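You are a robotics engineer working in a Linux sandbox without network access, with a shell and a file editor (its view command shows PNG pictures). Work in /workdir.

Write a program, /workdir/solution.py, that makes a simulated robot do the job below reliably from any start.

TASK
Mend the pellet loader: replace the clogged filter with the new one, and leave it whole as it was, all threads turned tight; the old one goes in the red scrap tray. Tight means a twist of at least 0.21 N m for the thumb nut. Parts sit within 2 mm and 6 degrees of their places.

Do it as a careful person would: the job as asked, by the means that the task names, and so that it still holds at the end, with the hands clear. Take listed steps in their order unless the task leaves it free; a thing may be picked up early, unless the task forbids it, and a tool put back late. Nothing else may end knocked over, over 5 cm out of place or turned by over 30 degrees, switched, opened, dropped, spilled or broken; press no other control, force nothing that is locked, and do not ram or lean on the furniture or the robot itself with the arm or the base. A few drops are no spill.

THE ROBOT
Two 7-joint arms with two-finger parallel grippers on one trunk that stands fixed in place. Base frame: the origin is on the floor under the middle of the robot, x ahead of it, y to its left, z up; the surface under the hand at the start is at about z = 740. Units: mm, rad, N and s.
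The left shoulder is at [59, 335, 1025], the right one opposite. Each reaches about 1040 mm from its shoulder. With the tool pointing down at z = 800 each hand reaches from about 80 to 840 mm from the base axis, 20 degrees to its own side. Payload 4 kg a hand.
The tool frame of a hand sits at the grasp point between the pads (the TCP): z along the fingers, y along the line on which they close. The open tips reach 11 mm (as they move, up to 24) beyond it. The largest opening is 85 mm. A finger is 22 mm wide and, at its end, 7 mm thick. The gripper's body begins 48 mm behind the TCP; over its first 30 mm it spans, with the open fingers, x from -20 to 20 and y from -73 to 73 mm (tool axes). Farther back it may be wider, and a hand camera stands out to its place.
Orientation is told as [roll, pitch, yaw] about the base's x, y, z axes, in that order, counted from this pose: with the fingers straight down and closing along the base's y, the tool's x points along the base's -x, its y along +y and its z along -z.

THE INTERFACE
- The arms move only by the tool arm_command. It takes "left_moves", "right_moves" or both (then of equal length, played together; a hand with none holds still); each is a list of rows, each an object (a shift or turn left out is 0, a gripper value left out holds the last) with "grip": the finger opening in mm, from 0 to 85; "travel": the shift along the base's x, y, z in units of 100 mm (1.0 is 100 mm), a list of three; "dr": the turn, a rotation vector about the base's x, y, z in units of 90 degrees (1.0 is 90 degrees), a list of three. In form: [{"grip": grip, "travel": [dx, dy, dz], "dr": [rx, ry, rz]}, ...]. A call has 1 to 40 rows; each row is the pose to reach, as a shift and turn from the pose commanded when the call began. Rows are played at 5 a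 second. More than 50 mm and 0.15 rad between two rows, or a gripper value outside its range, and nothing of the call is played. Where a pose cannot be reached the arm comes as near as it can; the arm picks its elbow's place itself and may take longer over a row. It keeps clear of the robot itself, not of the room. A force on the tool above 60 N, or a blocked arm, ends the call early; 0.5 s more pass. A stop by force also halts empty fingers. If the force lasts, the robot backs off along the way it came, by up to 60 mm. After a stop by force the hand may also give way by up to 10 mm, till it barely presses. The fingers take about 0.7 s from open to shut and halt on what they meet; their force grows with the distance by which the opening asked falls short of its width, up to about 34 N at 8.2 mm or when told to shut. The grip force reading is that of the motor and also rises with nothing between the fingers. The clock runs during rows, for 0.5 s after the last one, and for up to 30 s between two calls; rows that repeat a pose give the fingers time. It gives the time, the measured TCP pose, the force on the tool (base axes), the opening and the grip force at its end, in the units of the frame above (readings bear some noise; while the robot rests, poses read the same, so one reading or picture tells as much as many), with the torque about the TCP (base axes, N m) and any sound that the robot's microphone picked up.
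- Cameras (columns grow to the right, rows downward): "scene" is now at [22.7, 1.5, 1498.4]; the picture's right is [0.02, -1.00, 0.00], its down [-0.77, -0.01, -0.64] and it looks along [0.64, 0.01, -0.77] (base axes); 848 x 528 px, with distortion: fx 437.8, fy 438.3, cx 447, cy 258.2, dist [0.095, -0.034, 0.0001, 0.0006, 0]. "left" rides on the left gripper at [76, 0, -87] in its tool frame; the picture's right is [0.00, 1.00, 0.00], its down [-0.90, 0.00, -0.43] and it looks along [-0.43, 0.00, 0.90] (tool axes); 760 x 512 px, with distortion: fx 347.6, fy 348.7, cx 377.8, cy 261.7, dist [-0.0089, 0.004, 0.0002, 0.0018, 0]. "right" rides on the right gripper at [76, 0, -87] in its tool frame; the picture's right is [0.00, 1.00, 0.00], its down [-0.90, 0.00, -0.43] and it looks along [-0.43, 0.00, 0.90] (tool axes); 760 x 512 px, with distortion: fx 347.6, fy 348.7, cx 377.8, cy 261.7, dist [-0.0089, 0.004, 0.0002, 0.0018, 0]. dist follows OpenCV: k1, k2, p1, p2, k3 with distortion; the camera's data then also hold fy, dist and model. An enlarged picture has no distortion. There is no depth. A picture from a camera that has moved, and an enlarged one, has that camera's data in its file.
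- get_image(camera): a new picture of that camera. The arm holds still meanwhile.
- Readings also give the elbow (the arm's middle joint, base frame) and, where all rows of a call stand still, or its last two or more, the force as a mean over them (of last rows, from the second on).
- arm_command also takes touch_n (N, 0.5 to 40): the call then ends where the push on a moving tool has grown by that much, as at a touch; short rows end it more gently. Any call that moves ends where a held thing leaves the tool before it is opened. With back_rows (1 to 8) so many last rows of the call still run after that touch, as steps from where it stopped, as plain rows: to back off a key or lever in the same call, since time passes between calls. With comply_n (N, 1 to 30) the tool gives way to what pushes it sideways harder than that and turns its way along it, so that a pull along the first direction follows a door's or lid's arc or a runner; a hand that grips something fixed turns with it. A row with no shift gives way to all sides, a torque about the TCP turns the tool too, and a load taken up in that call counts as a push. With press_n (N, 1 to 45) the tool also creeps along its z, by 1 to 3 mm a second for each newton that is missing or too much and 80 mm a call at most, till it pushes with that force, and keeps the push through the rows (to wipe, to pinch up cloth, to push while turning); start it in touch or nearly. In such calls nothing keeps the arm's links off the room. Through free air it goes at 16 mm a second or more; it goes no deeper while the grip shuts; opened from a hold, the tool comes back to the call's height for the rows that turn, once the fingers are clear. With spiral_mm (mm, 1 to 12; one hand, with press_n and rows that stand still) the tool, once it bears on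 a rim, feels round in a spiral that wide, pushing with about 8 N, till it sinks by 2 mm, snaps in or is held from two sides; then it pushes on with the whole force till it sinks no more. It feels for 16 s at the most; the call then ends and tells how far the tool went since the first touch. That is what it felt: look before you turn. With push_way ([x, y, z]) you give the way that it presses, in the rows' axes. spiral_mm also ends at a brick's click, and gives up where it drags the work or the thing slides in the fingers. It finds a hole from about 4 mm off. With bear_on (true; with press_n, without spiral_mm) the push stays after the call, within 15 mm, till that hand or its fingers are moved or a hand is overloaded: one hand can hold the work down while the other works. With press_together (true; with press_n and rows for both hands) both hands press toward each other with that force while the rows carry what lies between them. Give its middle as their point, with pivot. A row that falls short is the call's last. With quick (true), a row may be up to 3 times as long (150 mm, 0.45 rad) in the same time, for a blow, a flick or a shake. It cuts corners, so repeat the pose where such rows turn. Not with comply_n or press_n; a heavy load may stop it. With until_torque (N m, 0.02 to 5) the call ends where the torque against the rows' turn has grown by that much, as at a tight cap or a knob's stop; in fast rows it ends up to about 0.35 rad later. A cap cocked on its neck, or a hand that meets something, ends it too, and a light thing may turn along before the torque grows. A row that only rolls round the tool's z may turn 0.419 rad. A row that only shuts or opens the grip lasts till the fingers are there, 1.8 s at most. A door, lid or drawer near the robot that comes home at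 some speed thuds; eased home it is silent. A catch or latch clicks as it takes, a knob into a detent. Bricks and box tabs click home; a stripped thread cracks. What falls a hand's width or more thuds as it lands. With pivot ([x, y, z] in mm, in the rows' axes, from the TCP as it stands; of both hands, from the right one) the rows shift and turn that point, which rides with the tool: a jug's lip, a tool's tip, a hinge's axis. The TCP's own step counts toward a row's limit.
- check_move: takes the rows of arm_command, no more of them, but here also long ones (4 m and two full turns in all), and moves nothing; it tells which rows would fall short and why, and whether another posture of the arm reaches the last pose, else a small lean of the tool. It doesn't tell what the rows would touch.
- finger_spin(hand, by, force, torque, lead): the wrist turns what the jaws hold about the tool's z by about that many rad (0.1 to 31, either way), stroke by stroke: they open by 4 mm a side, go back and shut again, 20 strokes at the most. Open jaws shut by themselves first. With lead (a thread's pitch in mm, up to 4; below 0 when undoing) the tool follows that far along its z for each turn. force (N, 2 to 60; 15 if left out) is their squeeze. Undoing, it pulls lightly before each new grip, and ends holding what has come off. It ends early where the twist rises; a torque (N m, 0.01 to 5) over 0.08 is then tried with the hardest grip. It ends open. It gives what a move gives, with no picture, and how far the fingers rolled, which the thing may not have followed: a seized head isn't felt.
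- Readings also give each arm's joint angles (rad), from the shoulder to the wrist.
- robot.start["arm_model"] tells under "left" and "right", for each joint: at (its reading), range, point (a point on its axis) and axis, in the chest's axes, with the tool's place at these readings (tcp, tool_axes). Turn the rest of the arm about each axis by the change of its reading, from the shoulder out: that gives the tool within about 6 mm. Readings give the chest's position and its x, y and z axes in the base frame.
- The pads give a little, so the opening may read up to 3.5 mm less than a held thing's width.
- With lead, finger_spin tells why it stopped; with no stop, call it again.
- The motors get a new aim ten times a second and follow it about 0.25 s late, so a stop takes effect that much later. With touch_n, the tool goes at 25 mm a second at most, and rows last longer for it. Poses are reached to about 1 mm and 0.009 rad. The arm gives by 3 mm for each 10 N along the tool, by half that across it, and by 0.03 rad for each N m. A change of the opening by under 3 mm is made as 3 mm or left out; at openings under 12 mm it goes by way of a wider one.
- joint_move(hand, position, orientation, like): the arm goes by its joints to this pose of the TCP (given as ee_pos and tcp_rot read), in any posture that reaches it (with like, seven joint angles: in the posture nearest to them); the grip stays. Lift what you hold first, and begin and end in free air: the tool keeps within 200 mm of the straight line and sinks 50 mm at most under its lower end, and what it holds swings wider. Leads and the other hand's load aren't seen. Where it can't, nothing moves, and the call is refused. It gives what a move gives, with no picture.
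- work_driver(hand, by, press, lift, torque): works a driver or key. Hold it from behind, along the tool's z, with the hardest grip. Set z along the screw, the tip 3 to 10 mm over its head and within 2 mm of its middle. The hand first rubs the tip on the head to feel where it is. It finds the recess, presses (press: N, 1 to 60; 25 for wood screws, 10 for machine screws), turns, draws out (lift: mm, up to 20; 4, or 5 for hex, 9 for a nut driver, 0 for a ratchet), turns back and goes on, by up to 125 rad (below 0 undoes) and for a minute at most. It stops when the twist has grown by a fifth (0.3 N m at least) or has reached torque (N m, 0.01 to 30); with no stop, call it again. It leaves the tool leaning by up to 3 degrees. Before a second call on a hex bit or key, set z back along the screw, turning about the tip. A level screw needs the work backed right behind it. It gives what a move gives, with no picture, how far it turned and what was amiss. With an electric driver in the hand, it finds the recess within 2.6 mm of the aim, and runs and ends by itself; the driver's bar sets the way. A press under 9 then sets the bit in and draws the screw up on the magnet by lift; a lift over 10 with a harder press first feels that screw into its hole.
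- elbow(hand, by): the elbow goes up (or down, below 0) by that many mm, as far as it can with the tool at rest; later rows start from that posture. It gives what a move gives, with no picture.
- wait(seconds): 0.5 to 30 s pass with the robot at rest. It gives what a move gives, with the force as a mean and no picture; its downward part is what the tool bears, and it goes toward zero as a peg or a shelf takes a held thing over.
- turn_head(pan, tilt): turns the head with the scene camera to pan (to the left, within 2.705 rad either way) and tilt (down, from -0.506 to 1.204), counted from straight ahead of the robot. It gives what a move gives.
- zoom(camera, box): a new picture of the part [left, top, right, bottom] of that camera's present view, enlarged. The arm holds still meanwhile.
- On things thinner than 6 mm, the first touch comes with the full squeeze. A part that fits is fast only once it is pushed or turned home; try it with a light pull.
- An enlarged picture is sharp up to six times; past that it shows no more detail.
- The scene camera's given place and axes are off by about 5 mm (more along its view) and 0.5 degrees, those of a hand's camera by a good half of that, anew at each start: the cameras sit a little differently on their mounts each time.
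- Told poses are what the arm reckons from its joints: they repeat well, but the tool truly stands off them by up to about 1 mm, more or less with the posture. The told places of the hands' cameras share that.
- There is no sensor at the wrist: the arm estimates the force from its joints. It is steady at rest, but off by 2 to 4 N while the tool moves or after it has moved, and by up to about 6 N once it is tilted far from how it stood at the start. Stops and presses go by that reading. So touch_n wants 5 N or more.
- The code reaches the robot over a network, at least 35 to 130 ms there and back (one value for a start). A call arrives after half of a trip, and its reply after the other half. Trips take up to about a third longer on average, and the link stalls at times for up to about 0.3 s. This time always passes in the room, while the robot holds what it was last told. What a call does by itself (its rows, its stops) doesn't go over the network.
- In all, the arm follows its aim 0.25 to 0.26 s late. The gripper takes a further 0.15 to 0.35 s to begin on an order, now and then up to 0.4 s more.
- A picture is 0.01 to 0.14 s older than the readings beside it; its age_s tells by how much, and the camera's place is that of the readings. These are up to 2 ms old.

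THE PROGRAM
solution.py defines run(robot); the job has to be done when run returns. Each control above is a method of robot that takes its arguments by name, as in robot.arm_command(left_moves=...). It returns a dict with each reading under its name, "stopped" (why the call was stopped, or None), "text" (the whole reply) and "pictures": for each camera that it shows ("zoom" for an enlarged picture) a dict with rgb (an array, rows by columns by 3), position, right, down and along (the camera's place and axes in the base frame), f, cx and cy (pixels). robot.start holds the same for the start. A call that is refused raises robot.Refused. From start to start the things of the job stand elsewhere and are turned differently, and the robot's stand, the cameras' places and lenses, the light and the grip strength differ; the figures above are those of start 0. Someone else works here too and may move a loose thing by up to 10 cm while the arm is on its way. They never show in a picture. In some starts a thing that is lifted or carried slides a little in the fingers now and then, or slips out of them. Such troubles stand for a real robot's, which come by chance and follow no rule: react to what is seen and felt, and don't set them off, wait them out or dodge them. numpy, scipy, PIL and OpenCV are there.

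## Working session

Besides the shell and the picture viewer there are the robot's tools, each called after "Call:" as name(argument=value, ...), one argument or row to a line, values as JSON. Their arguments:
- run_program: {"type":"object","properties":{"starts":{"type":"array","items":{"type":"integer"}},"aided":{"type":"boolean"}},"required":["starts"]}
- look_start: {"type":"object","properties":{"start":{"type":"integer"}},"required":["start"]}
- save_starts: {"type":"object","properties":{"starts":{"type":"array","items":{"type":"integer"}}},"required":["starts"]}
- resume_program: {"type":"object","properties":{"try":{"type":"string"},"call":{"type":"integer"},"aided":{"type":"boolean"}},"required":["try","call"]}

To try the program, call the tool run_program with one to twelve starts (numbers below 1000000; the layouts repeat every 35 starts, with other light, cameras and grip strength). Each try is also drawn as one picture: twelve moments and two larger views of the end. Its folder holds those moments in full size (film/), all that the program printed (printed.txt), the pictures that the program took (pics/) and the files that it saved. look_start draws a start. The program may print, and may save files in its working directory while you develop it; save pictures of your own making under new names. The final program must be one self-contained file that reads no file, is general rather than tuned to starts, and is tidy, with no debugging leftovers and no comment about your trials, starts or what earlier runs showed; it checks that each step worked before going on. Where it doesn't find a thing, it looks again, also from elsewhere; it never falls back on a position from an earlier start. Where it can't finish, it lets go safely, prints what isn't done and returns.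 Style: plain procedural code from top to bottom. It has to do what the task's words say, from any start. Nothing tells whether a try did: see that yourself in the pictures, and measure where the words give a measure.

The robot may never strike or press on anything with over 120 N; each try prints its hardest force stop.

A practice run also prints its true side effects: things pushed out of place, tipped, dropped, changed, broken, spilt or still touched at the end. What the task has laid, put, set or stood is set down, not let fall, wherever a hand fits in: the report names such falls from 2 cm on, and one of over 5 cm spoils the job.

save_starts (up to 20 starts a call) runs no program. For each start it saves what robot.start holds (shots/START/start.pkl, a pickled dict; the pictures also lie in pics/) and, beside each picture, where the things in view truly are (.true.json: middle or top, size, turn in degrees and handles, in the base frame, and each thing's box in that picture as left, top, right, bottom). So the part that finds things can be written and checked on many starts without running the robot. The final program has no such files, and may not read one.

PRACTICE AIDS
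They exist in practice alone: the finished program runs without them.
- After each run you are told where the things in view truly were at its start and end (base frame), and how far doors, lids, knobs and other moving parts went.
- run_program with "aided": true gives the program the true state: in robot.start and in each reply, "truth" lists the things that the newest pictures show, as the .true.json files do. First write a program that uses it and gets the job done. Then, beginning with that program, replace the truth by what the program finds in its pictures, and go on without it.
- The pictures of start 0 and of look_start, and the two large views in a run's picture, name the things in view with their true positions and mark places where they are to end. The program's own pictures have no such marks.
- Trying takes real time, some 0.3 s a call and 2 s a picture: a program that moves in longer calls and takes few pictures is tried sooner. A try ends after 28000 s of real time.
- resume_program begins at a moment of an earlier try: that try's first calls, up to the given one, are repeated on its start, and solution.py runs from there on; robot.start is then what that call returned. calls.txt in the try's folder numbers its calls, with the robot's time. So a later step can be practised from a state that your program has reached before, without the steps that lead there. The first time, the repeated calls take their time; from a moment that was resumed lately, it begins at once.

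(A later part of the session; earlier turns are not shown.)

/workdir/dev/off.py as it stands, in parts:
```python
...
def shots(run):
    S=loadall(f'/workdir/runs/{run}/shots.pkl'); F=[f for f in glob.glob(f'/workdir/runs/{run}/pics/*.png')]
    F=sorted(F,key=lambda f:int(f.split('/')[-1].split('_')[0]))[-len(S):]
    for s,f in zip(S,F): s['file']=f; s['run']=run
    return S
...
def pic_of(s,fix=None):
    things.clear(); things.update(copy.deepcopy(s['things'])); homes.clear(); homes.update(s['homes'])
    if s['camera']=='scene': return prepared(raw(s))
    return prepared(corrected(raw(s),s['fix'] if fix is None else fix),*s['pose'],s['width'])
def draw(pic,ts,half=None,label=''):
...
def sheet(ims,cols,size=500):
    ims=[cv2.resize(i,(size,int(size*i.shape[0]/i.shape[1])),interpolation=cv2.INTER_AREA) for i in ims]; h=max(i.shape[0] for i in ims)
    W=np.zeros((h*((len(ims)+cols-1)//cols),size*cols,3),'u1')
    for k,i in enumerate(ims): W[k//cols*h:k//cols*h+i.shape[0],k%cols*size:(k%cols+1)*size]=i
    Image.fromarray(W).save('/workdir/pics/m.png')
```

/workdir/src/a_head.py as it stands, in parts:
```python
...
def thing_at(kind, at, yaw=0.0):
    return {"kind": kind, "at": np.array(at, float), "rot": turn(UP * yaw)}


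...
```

```bash
cd /workdir; sed -n 300,580p src/e_task.py; cat dev/drops.py; cat dev/build.py
```

```text
def swing(heading, rise=0.0):
    """Turns the left hand about the upright axis of the nut; rise lifts or presses it meanwhile."""
    arm = world["left"]
    start, tilted = arm["state"], abs(arm["state"][4]) > 0.01
    states = line(raised(start, rise / 2), start + [0, 0, rise, heading - start[3], 0], spin=0.25 if tilted else 0.4)
    if arm["held"]:
        for state in states:
            state[:3] += (tool_axes(start) - tool_axes(state)) @ arm["held"]["at"]
    play("left", [raised(start, rise / 2)] + states, quick=tilted)


def regrip(name, risen, heading):
    """Opens, turns to this heading and shuts on the nut, which stands that far over its seat."""
    state = pinch_state(homes[name], world["left"]["state"][3], nut_stance(name)[1])
    if reading("left", "grip_width") < 34:
        set_grip("left", 39)
    move("left", raised(state, risen), grip=39)
    swing(heading)
    set_grip("left", 0)
    if abs(reading("left", "grip_width") - PARTS["nut"]["width"]) > 4:
        things[name] = dict(things[name], lost=True)
        raise Setback(f"the {name} is not on its stud")


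def roll(name, risen, rounds):
    """Spins a loose nut by circling the open pads round its rim; rounds above zero undo it."""
    heading, tilt = nut_stance(name)[:2]
    set_grip("left", 39)
    move("left", raised(pinch_state(homes[name], world["left"]["state"][3], tilt), risen))
    swing(heading)
    set_grip("left", 35)
    state, axes = world["left"]["state"], turn(UP * heading)
    corners = [state + [*(axes @ [x, -y * np.sign(rounds), 0]), 0, 0] for x, y in ((10, 9.5), (-10, 9.5), (-10, -9.5), (10, -9.5))]
    play("left", corners * abs(rounds) + [state, state])


def nut_rise(name, expected):
    """How far over its seat the camera sees the nut between the open fingers, or None."""
    pic, heading = look("left"), world["left"]["state"][3]
    axes = turn(UP * heading)
    guess = rough_fit(pic, dict(homes[name], at=homes[name]["at"] + expected * UP), 5, axes[:, 1:] * [0.4, 1])
    seen = fit([pic], guess, (0.3, 1, 3, 0, 0, 0.2), axes)
    log("rise", name, expected, seen["at"] - homes[name]["at"], seen["match"])  #D
    return seen["at"][2] - homes[name]["at"][2] if seen["match"] > SEEN else None


def unscrew(name):
    """Undoes a nut and ends holding it just over its stud."""
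    heading, tilt, low, high = nut_stance(name)
    risen = things[name].get("risen")
    if risen is None:
        if not hover_and_see("left", name, usual_grip(things[name], heading, tilt)):
            raise Setback(f"the {name} is not on its stud")
        homes[name] = thing_at("nut", things[name]["at"])
        move("left", pinch_state(homes[name], heading, tilt), 15)
        regrip(name, 0, (low + high) / 2 - 0.85)
        things[name]["risen"] = 0
        swing((low + high) / 2 + 0.85)
        log("loose", reading("left", "ft_torque"))  #D
        risen = 0.3
        for _ in range(3):
            rounds = int((THREAD - 0.4 - risen) / 0.48)
            if rounds > 0:
                roll(name, risen, rounds)
                risen = np.clip(nut_rise(name, risen + 0.4 * rounds) or risen + 0.48 * rounds, 0, THREAD)
    else:
        travel("left", raised(pinch_state(homes[name], heading, tilt), HOVER), 39)
    for _ in range(int(1.3 * THREAD / RISE_PER_RAD / (high - low)) + 2):
        things[name]["risen"] = risen
        regrip(name, risen, low)
        before = measured("left")[2]
        swing(high, 5)
        risen = min(risen + RISE_PER_RAD * (high - low), THREAD)
        log("stroke", risen, measured("left")[2] - before, reading("left", "contact_force"), reading("left", "grip_width"))  #D
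        if measured("left")[2] > before + 3.2:
            foot = homes[name]["at"] + UP * (THREAD - RISE_PER_RAD * (high - low) / 2 + measured("left")[2] - before)
            hold("left", name, thing_at("nut", foot))
            move("left", raised(world["left"]["state"], 5))
            if measured("left")[2] > before + 7:
                return
            world["left"]["held"] = None
    raise Setback(f"the {name} does not come off")


def start_thread(name, state):
    """Turns the nut that has sunk onto its stud, and tells by a light pull whether the thread has taken."""
    low = nut_stance(name)[2]
    swing(max(low, state[3] - 3))
    before, pressed = measured("left")[2], world["left"]["state"]
    move("left", raised(pressed, before + 4.5 - pressed[2]))
    log("pull", name, held_pose("left")["at"] - homes[name]["at"], measured("left")[2] - before, reading("left", "contact_force"))  #D
    if measured("left")[2] < before + 2.5:
        return True
    move("left", raised(world["left"]["state"], 6))
    swing(state[3])
    return False


def twist(name):
    """The torque on the left hand about the nut's axis."""
    lever = (reading("left", "ee_pos") - homes[name]["at"]) / 1000
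    return (reading("left", "ft_torque") + np.cross(lever, reading("left", "contact_force")))[2]


def tighten(name):
    """Turns a seated nut in small steps till it resists well beyond tight; tells whether it did."""
    _, _, low, high = nut_stance(name)
    start = (low + high) / 2 + 0.75
    set_grip("left", 39)
    move("left", pinch_state(homes[name], world["left"]["state"][3], world["left"]["state"][4]))
    swing(start + 0.1)
    swing(start)
    idle, twists = twist(name), []
    set_grip("left", 0)
    for step in range(1, 27):
        play("left", [pinch_state(homes[name], start - 0.06 * step, world["left"]["state"][4])])
        twists.append(twist(name))
        if step > 2 and min(twists[-1], twists[-2] + 0.12) - max(idle, 0.05) > TIGHT + 0.24:
            break
    set_grip("left", 39)
    log("tighten", name, idle, np.array(twists), twist(name))  #D
    look("left")  #D
    return np.sort(twists)[-2] - max(idle, twist(name), 0) > TIGHT + 0.05


# ---------------------------------------------------------------- the job

def remove(name):
    """Takes a part off the loader and parks it."""
    if name in NUTS and on_stud(name):
        unscrew(name)
    else:
        fetch("left", name)
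    park("left")
    if not upright(whereabouts(name)) or things[name]["at"][2] > TABLE + 5:
        raise Setback(f"the {name} does not stand on the table")


def see_tray(pic):
    """Brings the tray's place up to date from a picture; tells whether its rim is clearly seen."""
    patch = spot_tray(pic, things["tray"]["at"], 260)
    guesses = [things["tray"], patch] if patch else [things["tray"]]
    found = [fit([pic], rough_fit(pic, guess, 25), (9, 9, 4, 0, 0, 0.1), reaches=(6, 4, 3, 2)) for guess in guesses]
    seen = max(found, key=lambda t: t["match"])
    log("tray", seen["at"], yaw_of(seen["rot"]), seen["match"])  #D
    if seen["match"] > SEEN:
        things["tray"] = thing_at("tray", [*seen["at"][:2], TABLE], yaw_of(seen["rot"]))
    elif patch:
        things["tray"] = patch if patch["whole"] else dict(things["tray"], at=patch["at"])
    return seen["match"] > SEEN


def scrap(name):
    """Sets the clogged filter down in the scrap tray."""
    fetch("right", name, thing_at(name, [*things["tray"]["at"][:2], TRAY_FLOOR]))
    for attempt in range(6):
        foot = np.array([*things["tray"]["at"][:2], TRAY_FLOOR])
        travel("right", carrying_state("right", foot + 42 * UP, outward("right", foot)))
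        pic = look("right")
        check_hold("right", pic)
        load = held_pose("right")
        if see_tray(masked(pic, load["at"] + RIMS[name][:, :3] @ load["rot"].T)) and apart(things["tray"]["at"], foot) < 8:
            set_down("right", carrying_state("right", foot, outward("right", foot)))
            break
        if attempt == 2:
            see_tray(overview())
    if world["right"]["held"] or not scrapped(name):
        raise Setback(f"the {name} is not in the tray")


def scrapped(name):
    """Looks whether the clogged filter is in the tray."""
    pic = view("right", things["tray"]["at"])
    see_tray(pic)
    things[name] = sight(name, pic, 125) or dict(things[name], lost=True)
    return in_tray(patch_of(whereabouts(name)), 20) and lowest(things[name]) < TRAY_FLOOR + 4


def check_scrap(name):
    if not scrapped(name):
        scrap(name)


def install(name):
    """Puts the new filter, the cover or the lid into its place."""
    fetch("left", name, homes[name], TILTS[:5])
    pose, state = held_pose("left"), world["left"]["state"]
    wanted = state[3] + wrap(yaw_of(homes[name]["rot"] @ pose["rot"].T)) if name != "new filter" else outward("left", homes[name]["at"])
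    lower_into_place(name, wanted)
    let_go("left")
    things[name] = dict(homes[name])
    seen = fit([look("left")], things[name], (3, 3, 5, 0.03, 0.03, 0.1))
    log("installed", name, seen["at"] - homes[name]["at"], seen["rot"][:2, 2], seen["match"])  #D
    if seen["match"] < SEEN or np.linalg.norm(seen["at"] - homes[name]["at"]) > 5:
        things[name]["lost"] = True
        raise Setback(f"the {name} does not sit right")


def fasten(name):
    """Puts a nut on its stud, runs it down and turns it tight."""
    heading, tilt, low, high = nut_stance(name)
    if not on_stud(name):
        fetch("left", name, None, (tilt,))
    elif things[name]["risen"] > THREAD - 1:
        unscrew(name)
    if world["left"]["held"]:
        lower_into_place(name, max(heading, low + 1), lambda state: start_thread(name, state))
        move("left", raised(world["left"]["state"], measured("left")[2] - world["left"]["state"][2]))
        put_away("left")
        things[name] = dict(homes[name], risen=THREAD - 0.3)
        for _ in range(1 if high - low > 3 else 2):
            regrip(name, things[name]["risen"], min(high, low + 3.2))
            swing(low, -2)
    else:
        travel("left", raised(pinch_state(homes[name], heading, tilt), HOVER), 39)
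    for rounds in (20, 8, 8, 8):
        roll(name, 1, -rounds)
        risen = nut_rise(name, 0)
        things[name]["risen"] = 0
        if (risen is None or risen < 1.5) and tighten(name):
            move("left", raised(world["left"]["state"], HOVER))
            return
    raise Setback(f"the {name} does not get tight")


def empty_hands():
    """Sets down what a hand still holds, or opens it, and draws it up."""
    for hand in SHOULDER:
        arm = world[hand]
        if arm["held"]:
            park(hand)
        elif arm["state"][2] < TABLE + 180:
            set_grip(hand, max(reading(hand, "grip_width"), 39))
            move(hand, raised(arm["state"], HOVER))


def persist(step, *args):
    """Does a step, trying again after each setback."""
    for attempt in range(6):
        try:
            checkpoint(step, args, attempt)  #D
            if attempt:
                empty_hands()
            return step(*args)
        except Setback as setback:
            print(f"{' '.join([step.__name__, *args])}: {setback}")
    raise Setback("giving up")


def run(robot):
    things.clear()
    homes.clear()
    world.update(robot=robot, reply=robot.start, blocked=[], tried=[])
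    for hand in SHOULDER:
        world[hand] = dict(held=None, fix=np.zeros(6))
        take_measured(hand)
    steps = [(unfold, "left"), (unfold, "right"), (find_spares,), (find_loader,), (calibrate,)]
    steps += [(remove, name) for name in NUTS + ["lid", "cover"]] + [(scrap, "old filter")]
    steps += [(install, name) for name in ("new filter", "cover", "lid")] + [(fasten, name) for name in NUTS]
    steps += [(check_scrap, "old filter")]
    steps = begin(robot, steps)  #D
    try:
        while steps:
            persist(*steps[0])
            steps.pop(0)
        print("The new filter is in, the loader is closed and tight, and the clogged filter is in the tray.")
    except (Setback, robot.Refused) as trouble:
        print(f"Not done ({trouble}):", ", ".join(" ".join([step.__name__, *args]) for step, *args in steps))
    try:
        persist(empty_hands)
        for hand in SHOULDER:
            persist(use, hand)
    except (Setback, robot.Refused) as trouble:
        print("The hands could not be drawn clear:", trouble)
    finish()  #D

import random
DBG["most"] = 14; DBG["tries"] = 4
_play = play
def play(hand, states, grip=None, quick=False):
    held = world[hand]["held"]
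    if held and len(states) > 3 and DBG.get("carry") and DBG.get("dropped", {}).get(held["name"], 0) < DBG.get("again", 2):
        for k, st in enumerate(states):
            foot = st[:3] + tool_axes(st) @ held["at"]
            if k > 1 and foot[2] > TABLE + 20 and random.random() < DBG.get("hazard", 1 / 35):
                DBG.setdefault("dropped", {})[held["name"]] = DBG.get("dropped", {}).get(held["name"], 0) + 1
                arm = world[hand]; real = world["robot"].arm_command
                def fake(**kw):
                    rows = kw[hand + "_moves"]; rows[k]["grip"] = min(float(held["width"]) + 9.0, 85.0)
                    return real(**kw)
                world["robot"].arm_command = fake
                _play(hand, states[:k + 2], grip, quick)
                del world["robot"].arm_command
                log("DROP", held["name"], foot, "r", apart(foot, things["housing"]["at"]))
                try:
                    _play(hand, [arm["state"]] * 2)
                    if reading(hand, "grip_width") > 0: _play(hand, [raised(arm["state"], 30)] * 2)
                finally:
                    name = put_away(hand); things[name] = dict(thing_at(held["kind"], foot), lost=True)
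                    r = world["robot"].get_image(camera=hand); r2 = world["robot"].get_image(camera="scene")
                    tn = {"nut": "thumb nut", "lid": "housing lid", "cover": "filter cover", "old filter": "clogged filter"}.get(held["kind"], held["kind"])
                    keep(hand, r["pictures"][hand]); keep("scene", r2["pictures"]["scene"])
                    c = [t for t in r["truth"] + r2["truth"] if t["name"] == tn and "centre" in t]
                    t = min(c, key=lambda t: apart(t["centre"], foot)) if c else None
                    log("LANDED", name, t and (t["centre"], t["foot_top_z"], "tilt", t["tilt"], "moved", round(apart(t["centre"], foot))))
                raise Setback("dropped")
    return _play(hand, states, grip, quick)
_travel = travel
def travel(hand, goal, grip=None):
    DBG["carry"] = True
    try: return _travel(hand, goal, grip)
    finally: DBG["carry"] = False
"""build.py [final] | [resume=TRY:STEP[:ATTEMPT]] [stop=STEP] [extra=file]"""
import sys,pickle,base64,glob
src=''.join(open(f).read() for f in sorted(glob.glob('/workdir/src/*.py')))
opt=dict(a.split('=') for a in sys.argv[1:] if '=' in a)
def loadall(f):
    out=[]
    with open(f,'rb') as h:
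        while True:
            try: out.append(pickle.load(h))
            except EOFError: return out
if 'final' in sys.argv:
    src=''.join(l for l in src.splitlines(True) if not l.rstrip().endswith('#D'))
else:
    cfg=''
    if 'stop' in opt: cfg+='DBG["stop"]=%r\n'%(tuple(opt['stop'].split(',')),)
    if 'resume' in opt:
        t,step,*k=opt['resume'].split(':')
        st=[s for s in loadall(f'/workdir/runs/{t}/checkpoints.pkl') if s['step']==tuple(step.split(','))][int(k[0]) if k else 0]
        cfg+='DBG["resume"]=%r\n'%base64.b64encode(pickle.dumps(st)).decode(); print('resume',t,'call',st['calls'])
    src+=open('/workdir/dev/debug.py').read().replace('#CONFIG',cfg)
    if 'extra' in opt: src+=open(opt['extra']).read()
compile(src,'solution.py','exec'); open('/workdir/solution.py','w').write(src); print(len(src.splitlines()),'lines')
```

```bash
cd /workdir; grep -l "slipped\|leaves the tool\|left the" runs/0[01]*/printed.txt runs/02[0-3]*/printed.txt 2>/dev/null; ls runs | tail -40
```

```text
runs/011_start0/printed.txt
runs/019_start65/printed.txt
runs/020_start47/printed.txt
runs/020_start48/printed.txt
020_start55
020_start56
020_start59
021_start60
021_start61
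021_start62
021_start64
021_start66
021_start68
021_start69
021_start81
022_start101
022_start103
022_start104
022_start116
022_start95
022_start96
022_start97
022_start99
023_start22
023_start28
023_start7
023_start99
024_start46
024_start47
024_start49
024_start50
024_start52
024_start53
024_start56
024_start59
025_start47
026_start48
026_start49
026_start50
026_start51
026_start54
026_start55
026_start56
026_start59
```

```bash
cd /workdir; cat dev/debug.py; cat dev/lg.py; cat dev/summ.py; cat dev/ed.py; cat dev/off.py
```

```text
# ---------------------------------------------------------------- debugging only
import pickle, base64, copy
np.set_printoptions(precision=2, suppress=True, linewidth=220)
DBG = dict(calls=0, shots=[], resume=None, only=None, stop=None)
#CONFIG


class Counter:
    def __init__(self, robot):
        self.robot = robot

    def __getattr__(self, name):
        f = getattr(self.robot, name)
        if name in ("start", "Refused"):
            return f
        def call(**kw):
            r = f(**kw)
            DBG["calls"] += 1
            DBG["last"] = r
            return r
        return call


def fmt(x):
    if isinstance(x, (float, np.floating)):
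        return "%.3f" % x
    return str(x)


def log(*a):
    with open("log.txt", "a") as f:
        print("%6.1f #%d" % (world["reply"].get("clock", 0), DBG["calls"]), *[fmt(x) for x in a], file=f)


def remark(hand):
    r = world["reply"]
    extra = [l for l in r["text"].split("\n") if l and not l.startswith(("left", "right", "chest", "head", "clock", "truth"))]
    if extra:
        log("TEXT", extra, measured(hand), reading(hand, "contact_force"), reading(hand, "grip_width"))


def keep(camera, pic):
    truth = DBG["last"].get("truth")
    shot = dict(n=DBG["calls"], camera=camera, pic={k: v for k, v in pic.items() if k != "rgb"}, truth=truth, things=copy.deepcopy(things), homes=copy.deepcopy(homes), clock=world["reply"].get("clock"))
    shot["sum"] = int(pic["rgb"].astype(np.int64).sum())
    if camera != "scene":
        shot.update(pose=tool_pose(camera), width=reading(camera, "grip_width"), fix=world[camera]["fix"], held=copy.deepcopy(world[camera]["held"]))
    with open("shots.pkl", "ab") as f:
        pickle.dump(shot, f)
    if truth and camera != "scene":
        p = tool_pose(camera)[0]
        near = [t for t in truth if "centre" in t and apart(t["centre"], p) < 25]
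        log("  truth", [(t["name"], t["centre"], t["foot_top_z"][0], t["yaw"], t["tilt"]) for t in near], "hand", measured(camera))


def checkpoint(step, args, attempt):
    log("STEP", step.__name__, args, attempt)
    DBG["setbacks"] = DBG.get("setbacks", 0) + (attempt > 0)
    if (DBG["setbacks"] > DBG.get("most", 4) or attempt > DBG.get("tries", 3)) and step.__name__ not in ("empty_hands", "use"):
        raise Setback("debug abort")
    if all("state" in world[h] for h in SHOULDER):
        state = dict(calls=DBG["calls"], step=(step.__name__, *args), things=things, homes=homes, hands={h: world[h] for h in SHOULDER})
        with open("checkpoints.pkl", "ab") as f:
            pickle.dump(state, f)


def begin(robot, steps):
    world["robot"] = Counter(robot)
    names = [(s[0].__name__, *s[1:]) for s in steps]
    if DBG["stop"]:
        steps = steps[:names.index(DBG["stop"])]
    if DBG["resume"]:
        state = pickle.loads(base64.b64decode(DBG["resume"]))
        things.update(state["things"]); homes.update(state["homes"]); world.update(state["hands"]); DBG["calls"] = state["calls"]
        world["reply"] = world["robot"].wait(seconds=0.5)
        steps = steps[names.index(state["step"]):]
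    return steps


def finish():
    look("scene")
    log("END")
"""lg.py RUN FROM_CALL TO_CALL [-a]: compact log"""
import sys,re
a,b=int(sys.argv[2]),int(sys.argv[3])
for l in open(f'/workdir/runs/{sys.argv[1]}/log.txt'):
    w=l.split()
    if a<=int(w[1][1:])<=b and ('-a' in sys.argv or w[2] not in ('pose','patches','sight') and not (w[2]=='truth' and w[3]=='[]') and not (w[2]=='SEARCH' and float(w[-1])<.3)):
        print(re.sub(r' +',' ',re.sub(r'np.float64\((-?\d+\.\d{0,2})\d*(e-?\d+)?\)',r'\1',l.rstrip()))[:230])
import sys,glob,re,numpy as np
num=lambda s:[float(x) for x in re.findall(r'-?\d+\.?\d*',s.replace('float64',''))]
M={}
for d in sorted(glob.glob(f'/workdir/runs/{sys.argv[1]}*')):
    print('==',d.split('/')[-1]); prev=''; T=[]; yaw=None
    for l in open(d+'/log.txt'):
        l=l.rstrip().replace('np.float64',''); w=l.split(); k=w[2]; show=False
        if k=='truth':
            m=re.search(r"'thumb nut', \[[^\]]*\], [\d.]+, (-?[\d.]+)",l); y=float(m.group(1)) if m else None
            if prev.split()[2]=='tighten' and y is not None and yaw is not None: T[-1]+=' %d°'%((yaw-y)%360)
            yaw=y
        if k=='STEP' and w[-1]!='0': show=True
        if k in('TEXT','NOTICE','DROP','LANDED','SEARCH','RIGHTING') or k=='settle' and '-s' in sys.argv: show=True
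        kind=w[3] if len(w)>3 else ''
        if k in('seen','between','installed','rise','tray','calibrated') and 'old' not in w[-1]:
            m=float(w[-1]); M.setdefault((k,kind if k not in('tray','calibrated') else ''),[]).append(m); show|=m<.5
        if k=='hold':
            v=num(l[l.index('['):]); M.setdefault((k,kind),[]).append(max(v[6:8])); show|=np.linalg.norm(v[:3])>3 or max(v[6:8])<.5
            if show and 'truth' in prev: print('     ',prev[prev.index('truth'):prev.index('hand')][:170])
        if k=='try': show=any(num(l[l.index('['):l.index(']')]))
        if k=='tighten': v=num(l[l.index('nut')+5:]); T.append('%.2f/%.2f n%d'%(sorted(v[1:-1])[-1]-max(v[0],v[-1],0),sorted(v[1:-1])[-2]-max(v[0],v[-1],0),len(v)-2))
        if k=='set': v=num(l[l.index('['):]); show=min(abs(v[3]-740),abs(v[3]-744))>2 or v[4]>4
        if show: print(l[:210])
        prev=l
    print('   tight',' | '.join(T))
print({' '.join(k):'%.2f-%.2f'%(min(v),np.median(v)) for k,v in M.items()})
class F:
    def __init__(s,p): s.p='/workdir/'+p; s.t=open(s.p).read()
    def sub(s,a,b):
        assert a in s.t,a
        s.t=s.t.replace(a,b); return s
    def cut(s,a,b,new):
        i=s.t.index(a); j=s.t.index(b,i) if b else len(s.t); s.t=s.t[:i]+new+s.t[j:]; return s
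    def save(s): open(s.p,'w').write(s.t)
import glob,pickle,sys,time,copy
from PIL import Image
exec(''.join(open(f).read() for f in sorted(glob.glob('/workdir/src/*.py'))))
np.set_printoptions(precision=2,suppress=True,linewidth=200)
VERB=[False]
def log(*a):
    if VERB[0]: print(*a)
def loadall(f):
    out=[]
    with open(f,'rb') as h:
        while True:
            try: out.append(pickle.load(h))
            except EOFError: return out
def shots(run):
    S=loadall(f'/workdir/runs/{run}/shots.pkl'); F=[f for f in glob.glob(f'/workdir/runs/{run}/pics/*.png')]
    F=sorted(F,key=lambda f:int(f.split('/')[-1].split('_')[0]))[-len(S):]
    for s,f in zip(S,F): s['file']=f; s['run']=run
    return S
def raw(s):
    rgb=np.array(Image.open(s['file']).convert('RGB')); assert int(rgb.astype(np.int64).sum())==s['sum'],s['file']
    return dict(s['pic'],rgb=rgb)
def pic_of(s,fix=None):
    things.clear(); things.update(copy.deepcopy(s['things'])); homes.clear(); homes.update(s['homes'])
    if s['camera']=='scene': return prepared(raw(s))
    return prepared(corrected(raw(s),s['fix'] if fix is None else fix),*s['pose'],s['width'])
def draw(pic,ts,half=None,label=''):
    im=(255*(pic['rgb']/255.)**.6).astype('u1'); im=cv2.resize(im,None,fx=2,fy=2,interpolation=cv2.INTER_CUBIC)
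    cs,_=cv2.findContours(cv2.resize((pic['free']<.5).astype('u1'),None,fx=2,fy=2),cv2.RETR_LIST,cv2.CHAIN_APPROX_SIMPLE); cv2.drawContours(im,cs,-1,(255,255,0),1)
    for t in ts:
        for u in outline(pic,t)[1]: cv2.circle(im,tuple(np.round(u*2+.5).astype(int)),1,(255,0,0) if t['kind']!='cover' else (0,0,255),-1)
    if half:
        u=(project(pic,ts[0]['at']+UP*PARTS[ts[0]['kind']]['height']/2)*2).astype(int); x=np.clip(u[0]-half,0,im.shape[1]-2*half); y=np.clip(u[1]-half,0,im.shape[0]-2*half); im=im[y:y+2*half,x:x+2*half]
    im=np.ascontiguousarray(im); cv2.putText(im,label,(3,int(im.shape[1]/22)),0,im.shape[1]/600,(255,0,255),1+im.shape[1]//700)
    return im
def sheet(ims,cols,size=500):
    ims=[cv2.resize(i,(size,int(size*i.shape[0]/i.shape[1])),interpolation=cv2.INTER_AREA) for i in ims]; h=max(i.shape[0] for i in ims)
    W=np.zeros((h*((len(ims)+cols-1)//cols),size*cols,3),'u1')
    for k,i in enumerate(ims): W[k//cols*h:k//cols*h+i.shape[0],k%cols*size:(k%cols+1)*size]=i
    Image.fromarray(W).save('/workdir/pics/m.png')
```

```bash
cd /workdir; grep -n "tighten" -A1 runs/026_start59/log.txt | cut -c1-330; cat dev/t20.py; ls runs/026_start59; tail -30 runs/026_start59/printed.txt | cut -c1-250
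```

```text
536: 849.2 #463 tighten nut 1 -0.048 [0.38 0.26 0.27 0.29 0.11 0.6  0.55] 0.069
537- 849.2 #464   truth [('thumb nut', [740.0, 0.0, 834.0], 825.0, 157.0, 0)] hand [739.54   0.07 837.94  -0.12   0.35]
--
551: 916.8 #507 tighten nut 2 -0.150 [ 0.07  0.16  0.08 -0.02  0.31  0.38  0.51  0.33  0.4   0.59] -0.000
552- 916.8 #508   truth [('thumb nut', [620.0, 69.0, 834.0], 825.0, -57.0, 0)] hand [619.33  69.09 837.8   -0.29   0.  ]
--
968:1520.3 #803 tighten nut 3 -0.039 [0.19 0.38 0.32 0.53 0.42 0.34 0.16 0.26 0.22 0.15 0.21 0.11 0.2  0.38 0.46 0.27 0.21 0.12 0.07 0.17 0.21 0.22 0.28 0.39 0.32 0.37] -0.080
969-1520.3 #804   truth [('thumb nut', [620.0, -69.0, 834.0], 825.0, 155.0, 0)] hand [619.38 -68.64 837.6   -1.42  -0.  ]
exec(open('/workdir/dev/off.py').read())
S=[s for s in shots('026_start50') if s['n']>437 and s['camera']!='scene'][:4]
t=thing_at('nut',[739,131,740],0)
sheet([draw(pic_of(s),[t],150) for s in S],4,400)
calls.txt
checkpoints.pkl
film
film.png
log.txt
pics
printed.txt
shots.pkl
solution.py
remove nut 2: dropped
remove nut 2: dropped
scrap old filter: dropped
install lid: dropped
fasten nut 1: dropped
fasten nut 1: dropped
fasten nut 3: dropped
fasten nut 3: the nut 3 could not be gripped
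The new filter is in, the loader is closed and tight, and the clogged filter is in the tray.
```

View /workdir/start0/pics/000_scene.png

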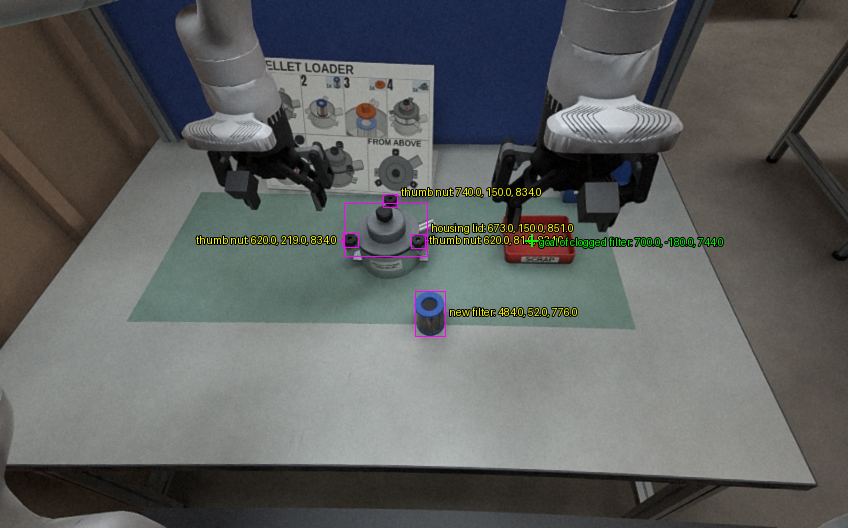

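```bash
cd /workdir; python3 dev/lg.py 026_start59 755 810 | cut -c1-200; python3 - <<'E'
exec(open('/workdir/dev/off.py').read())
S=[s for s in shots('026_start50') if s['n']>437 and s['camera']!='scene'][:4]
t=thing_at('nut',[739,131,740],0)
ims=[draw(pic_of(s),[t],260) for s in S]
sheet(ims,2,600)
print(S[0]['things']['housing'])
E
```

```text
1453.6 #755 try nut 3 [0. 0. 0.] [ 0.55 0.09 -2.18] [0.6 1.8 4.7]
1456.1 #757 pull nut 3 [1.36 0.16 7.62] -0.000 [ 1.7 -1.8 -4.5]
1490.7 #771 truth [('thumb nut', [620.0, -69.0, 834.0], 825.0, 171.0, 0)] hand [618.4 -69.5 839.1 -2.1 0. ]
1490.7 #771 rise nut 3 0 [-0.27 0. 0.18] 0.505
1520.3 #803 tighten nut 3 -0.039 [0.19 0.38 0.32 0.53 0.42 0.34 0.16 0.26 0.22 0.15 0.21 0.11 0.2 0.38 0.46 0.27 0.21 0.12 0.07 0.17 0.21 0.22 0.28 0.39 0.32 0.37] -0.080
1520.3 #804 truth [('thumb nut', [620.0, -69.0, 834.0], 825.0, 155.0, 0)] hand [619.38 -68.64 837.6 -1.42 -0. ]
1521.5 #805 STEP check_scrap ('old filter',) 0
1529.3 #809 tray [ 631.85 -214.54 740.09] 1.584 0.652
1529.3 #809 STEP empty_hands () 0
1529.3 #809 STEP use ('left',) 0
{'kind': 'housing', 'at': array([659.91,  99.56, 740.  ]), 'rot': array([[ 1., -0.,  0.],
       [ 0.,  1.,  0.],
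       [ 0.,  0.,  1.]])}
```

View /workdir/pics/m.png

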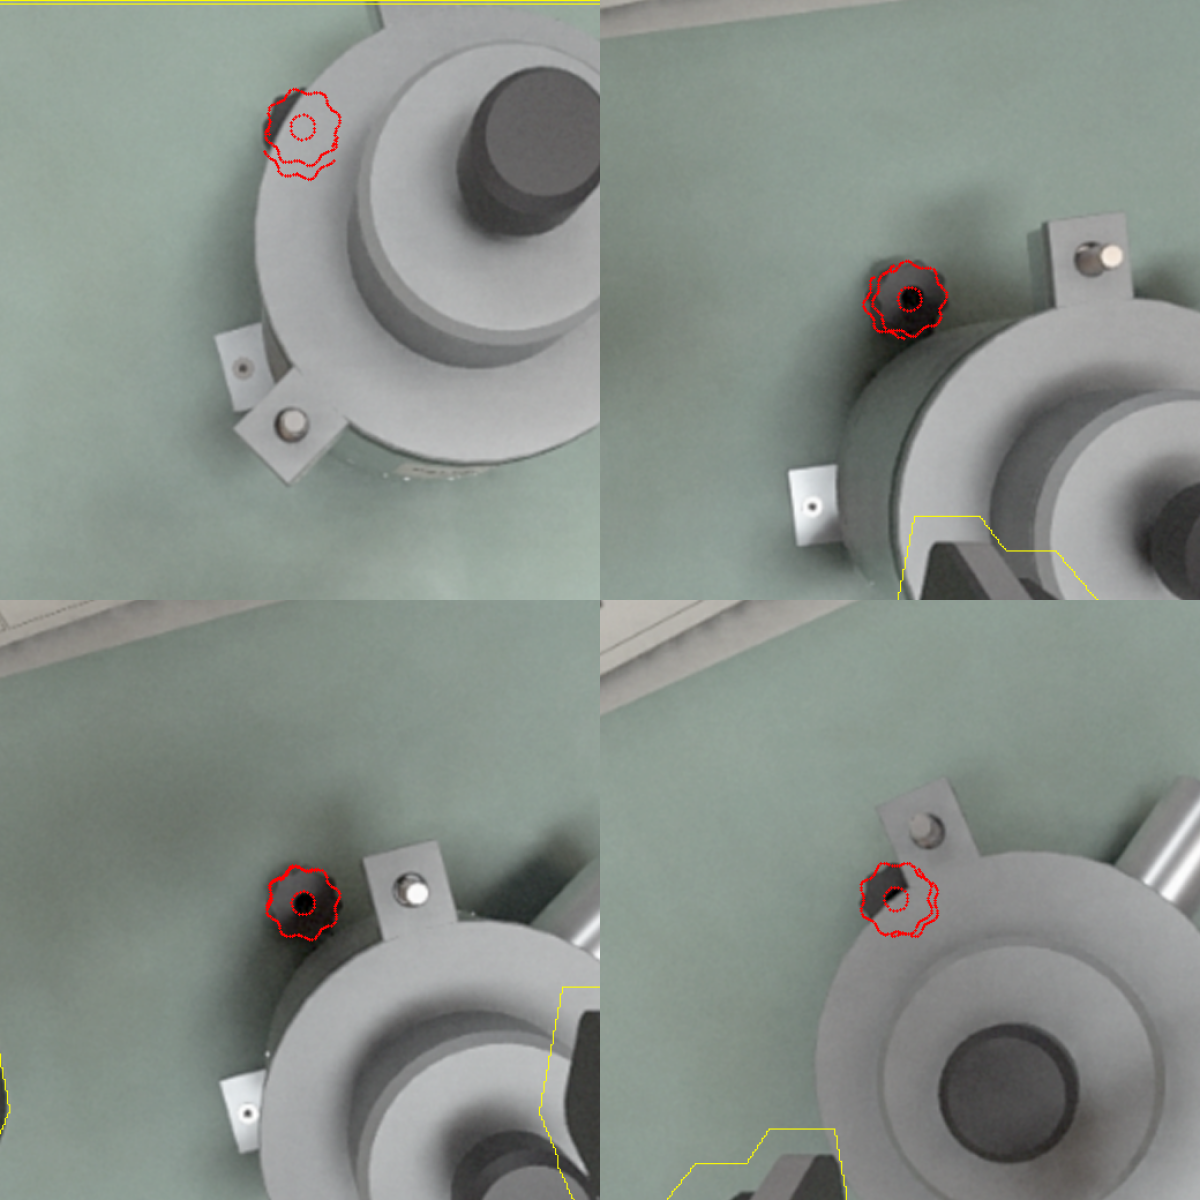

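```bash
cd /workdir; cat dev/t11.py; echo ------; cat dev/t19.py; nproc; grep -c SEARCH runs/024*/log.txt runs/026*/log.txt
```

```text
exec(open('/workdir/dev/off.py').read())
TN={"nut": "thumb nut", "lid": "housing lid", "cover": "filter cover", "old filter": "clogged filter","new filter":"new filter"}
VERB[0]='-v' in sys.argv; ims=[]
for r,n,kind in ((46,92,'nut'),(46,188,'new filter'),(47,144,'lid'),(49,126,'nut'),(49,203,'cover'),(50,250,'lid'),(53,198,'new filter'),(56,136,'nut'),(59,102,'nut'),(59,160,'lid'),(50,143,'nut'),(48,102,'nut'),(52,205,'old filter'),(54,189,'new filter')):
    if len(sys.argv)>1 and sys.argv[1][0]!='-' and kind not in sys.argv[1]: continue
    A=[s for s in shots(f'020_start{r}') if s['n']>n and s['camera']=='left' and not s['held']]
    S=[s for s in A[:7] if s['pose'][0][2]>940][:4]
    if len(S)<3: S=A[:3]
    t=max([t for s in S for t in s['truth'] if t['name']==TN[kind]],key=lambda t:t['tilt'])
    P=[pic_of(s) for s in S]; t0=time.time(); mid=np.array(t['centre'])+[40,-30,0]
    C=patches(P,kind,mid,280); k=int(np.argmin(apart(C,t['centre']))); t1=time.time()
    maps=[edge_maps(p,kind) for p in P]; t2=time.time()
    s=pose_near(P,maps,thing_at(kind,mid,0),C[k])
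    print(r,kind,len(S),'rank',k,C[k],'| true',t['centre'],t['tilt'],'| found',on_axis(s,PARTS[kind]['height']/2),'%.0f'%np.degrees(lean_of(s)),'%.2f'%s['match'],'t %.1f %.1f %.1f'%(t1-t0,t2-t1,time.time()-t2),flush=True)
    ims.append(draw(P[0],[s],{'nut':60,'lid':250}.get(kind,130),'%d %.2f'%(r,s['match'])))
sheet(ims,5,300)
------
exec(open('/workdir/dev/off.py').read())
ims=[]; VERB[0]='-v' in sys.argv
for run,first in (('024_start47',152),('024_start47',168),('024_start56',191),('024_start56',199),('024_start56',219)):
    S=[s for s in shots(run) if s['n']>=first and s['camera']!='scene'][:4]
    P=[pic_of(s) for s in S]; world.update(tried=[],blocked=[])
    T=[t for s in S for t in s['truth'] if t['name']=='housing lid']
    if not T: print(run,first,'not in view'); continue
    t=T[0]; mid=np.mean([s['pose'][0] for s in S],0)
    others=obstacles('lid','housing','tray')
    C=[p for p in patches(P,'lid',mid,300) if not taken_up(p,others)]; maps=[edge_maps(p,'lid') for p in P]
    for k,c in enumerate(C[:6]):
        if apart(c,t['centre'])>70: continue
        s=pose_near(P,maps,things['lid'],c)
        print(run,first,'rank',k,c,'| true',t['centre'],t['tilt'],'| found',on_axis(s,31),'%.0f'%np.degrees(lean_of(s)),'%.2f'%s['match'],lowest(s),flush=True)
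        if s['match']>.25:
            print('   ',righting_plan('left','lid',s))
            ims+= [draw(p,[s],200,'%.2f'%match(p,s)) for p in P]
sheet(ims[:12],4,420)
2
runs/024_start46/log.txt:7
runs/024_start47/log.txt:84
runs/024_start49/log.txt:48
runs/024_start50/log.txt:17
runs/024_start52/log.txt:6
runs/024_start53/log.txt:8
runs/024_start56/log.txt:86
runs/024_start59/log.txt:9
runs/026_start48/log.txt:8
runs/026_start49/log.txt:31
runs/026_start50/log.txt:88
runs/026_start51/log.txt:4
runs/026_start54/log.txt:9
runs/026_start55/log.txt:12
runs/026_start56/log.txt:62
runs/026_start59/log.txt:30
```

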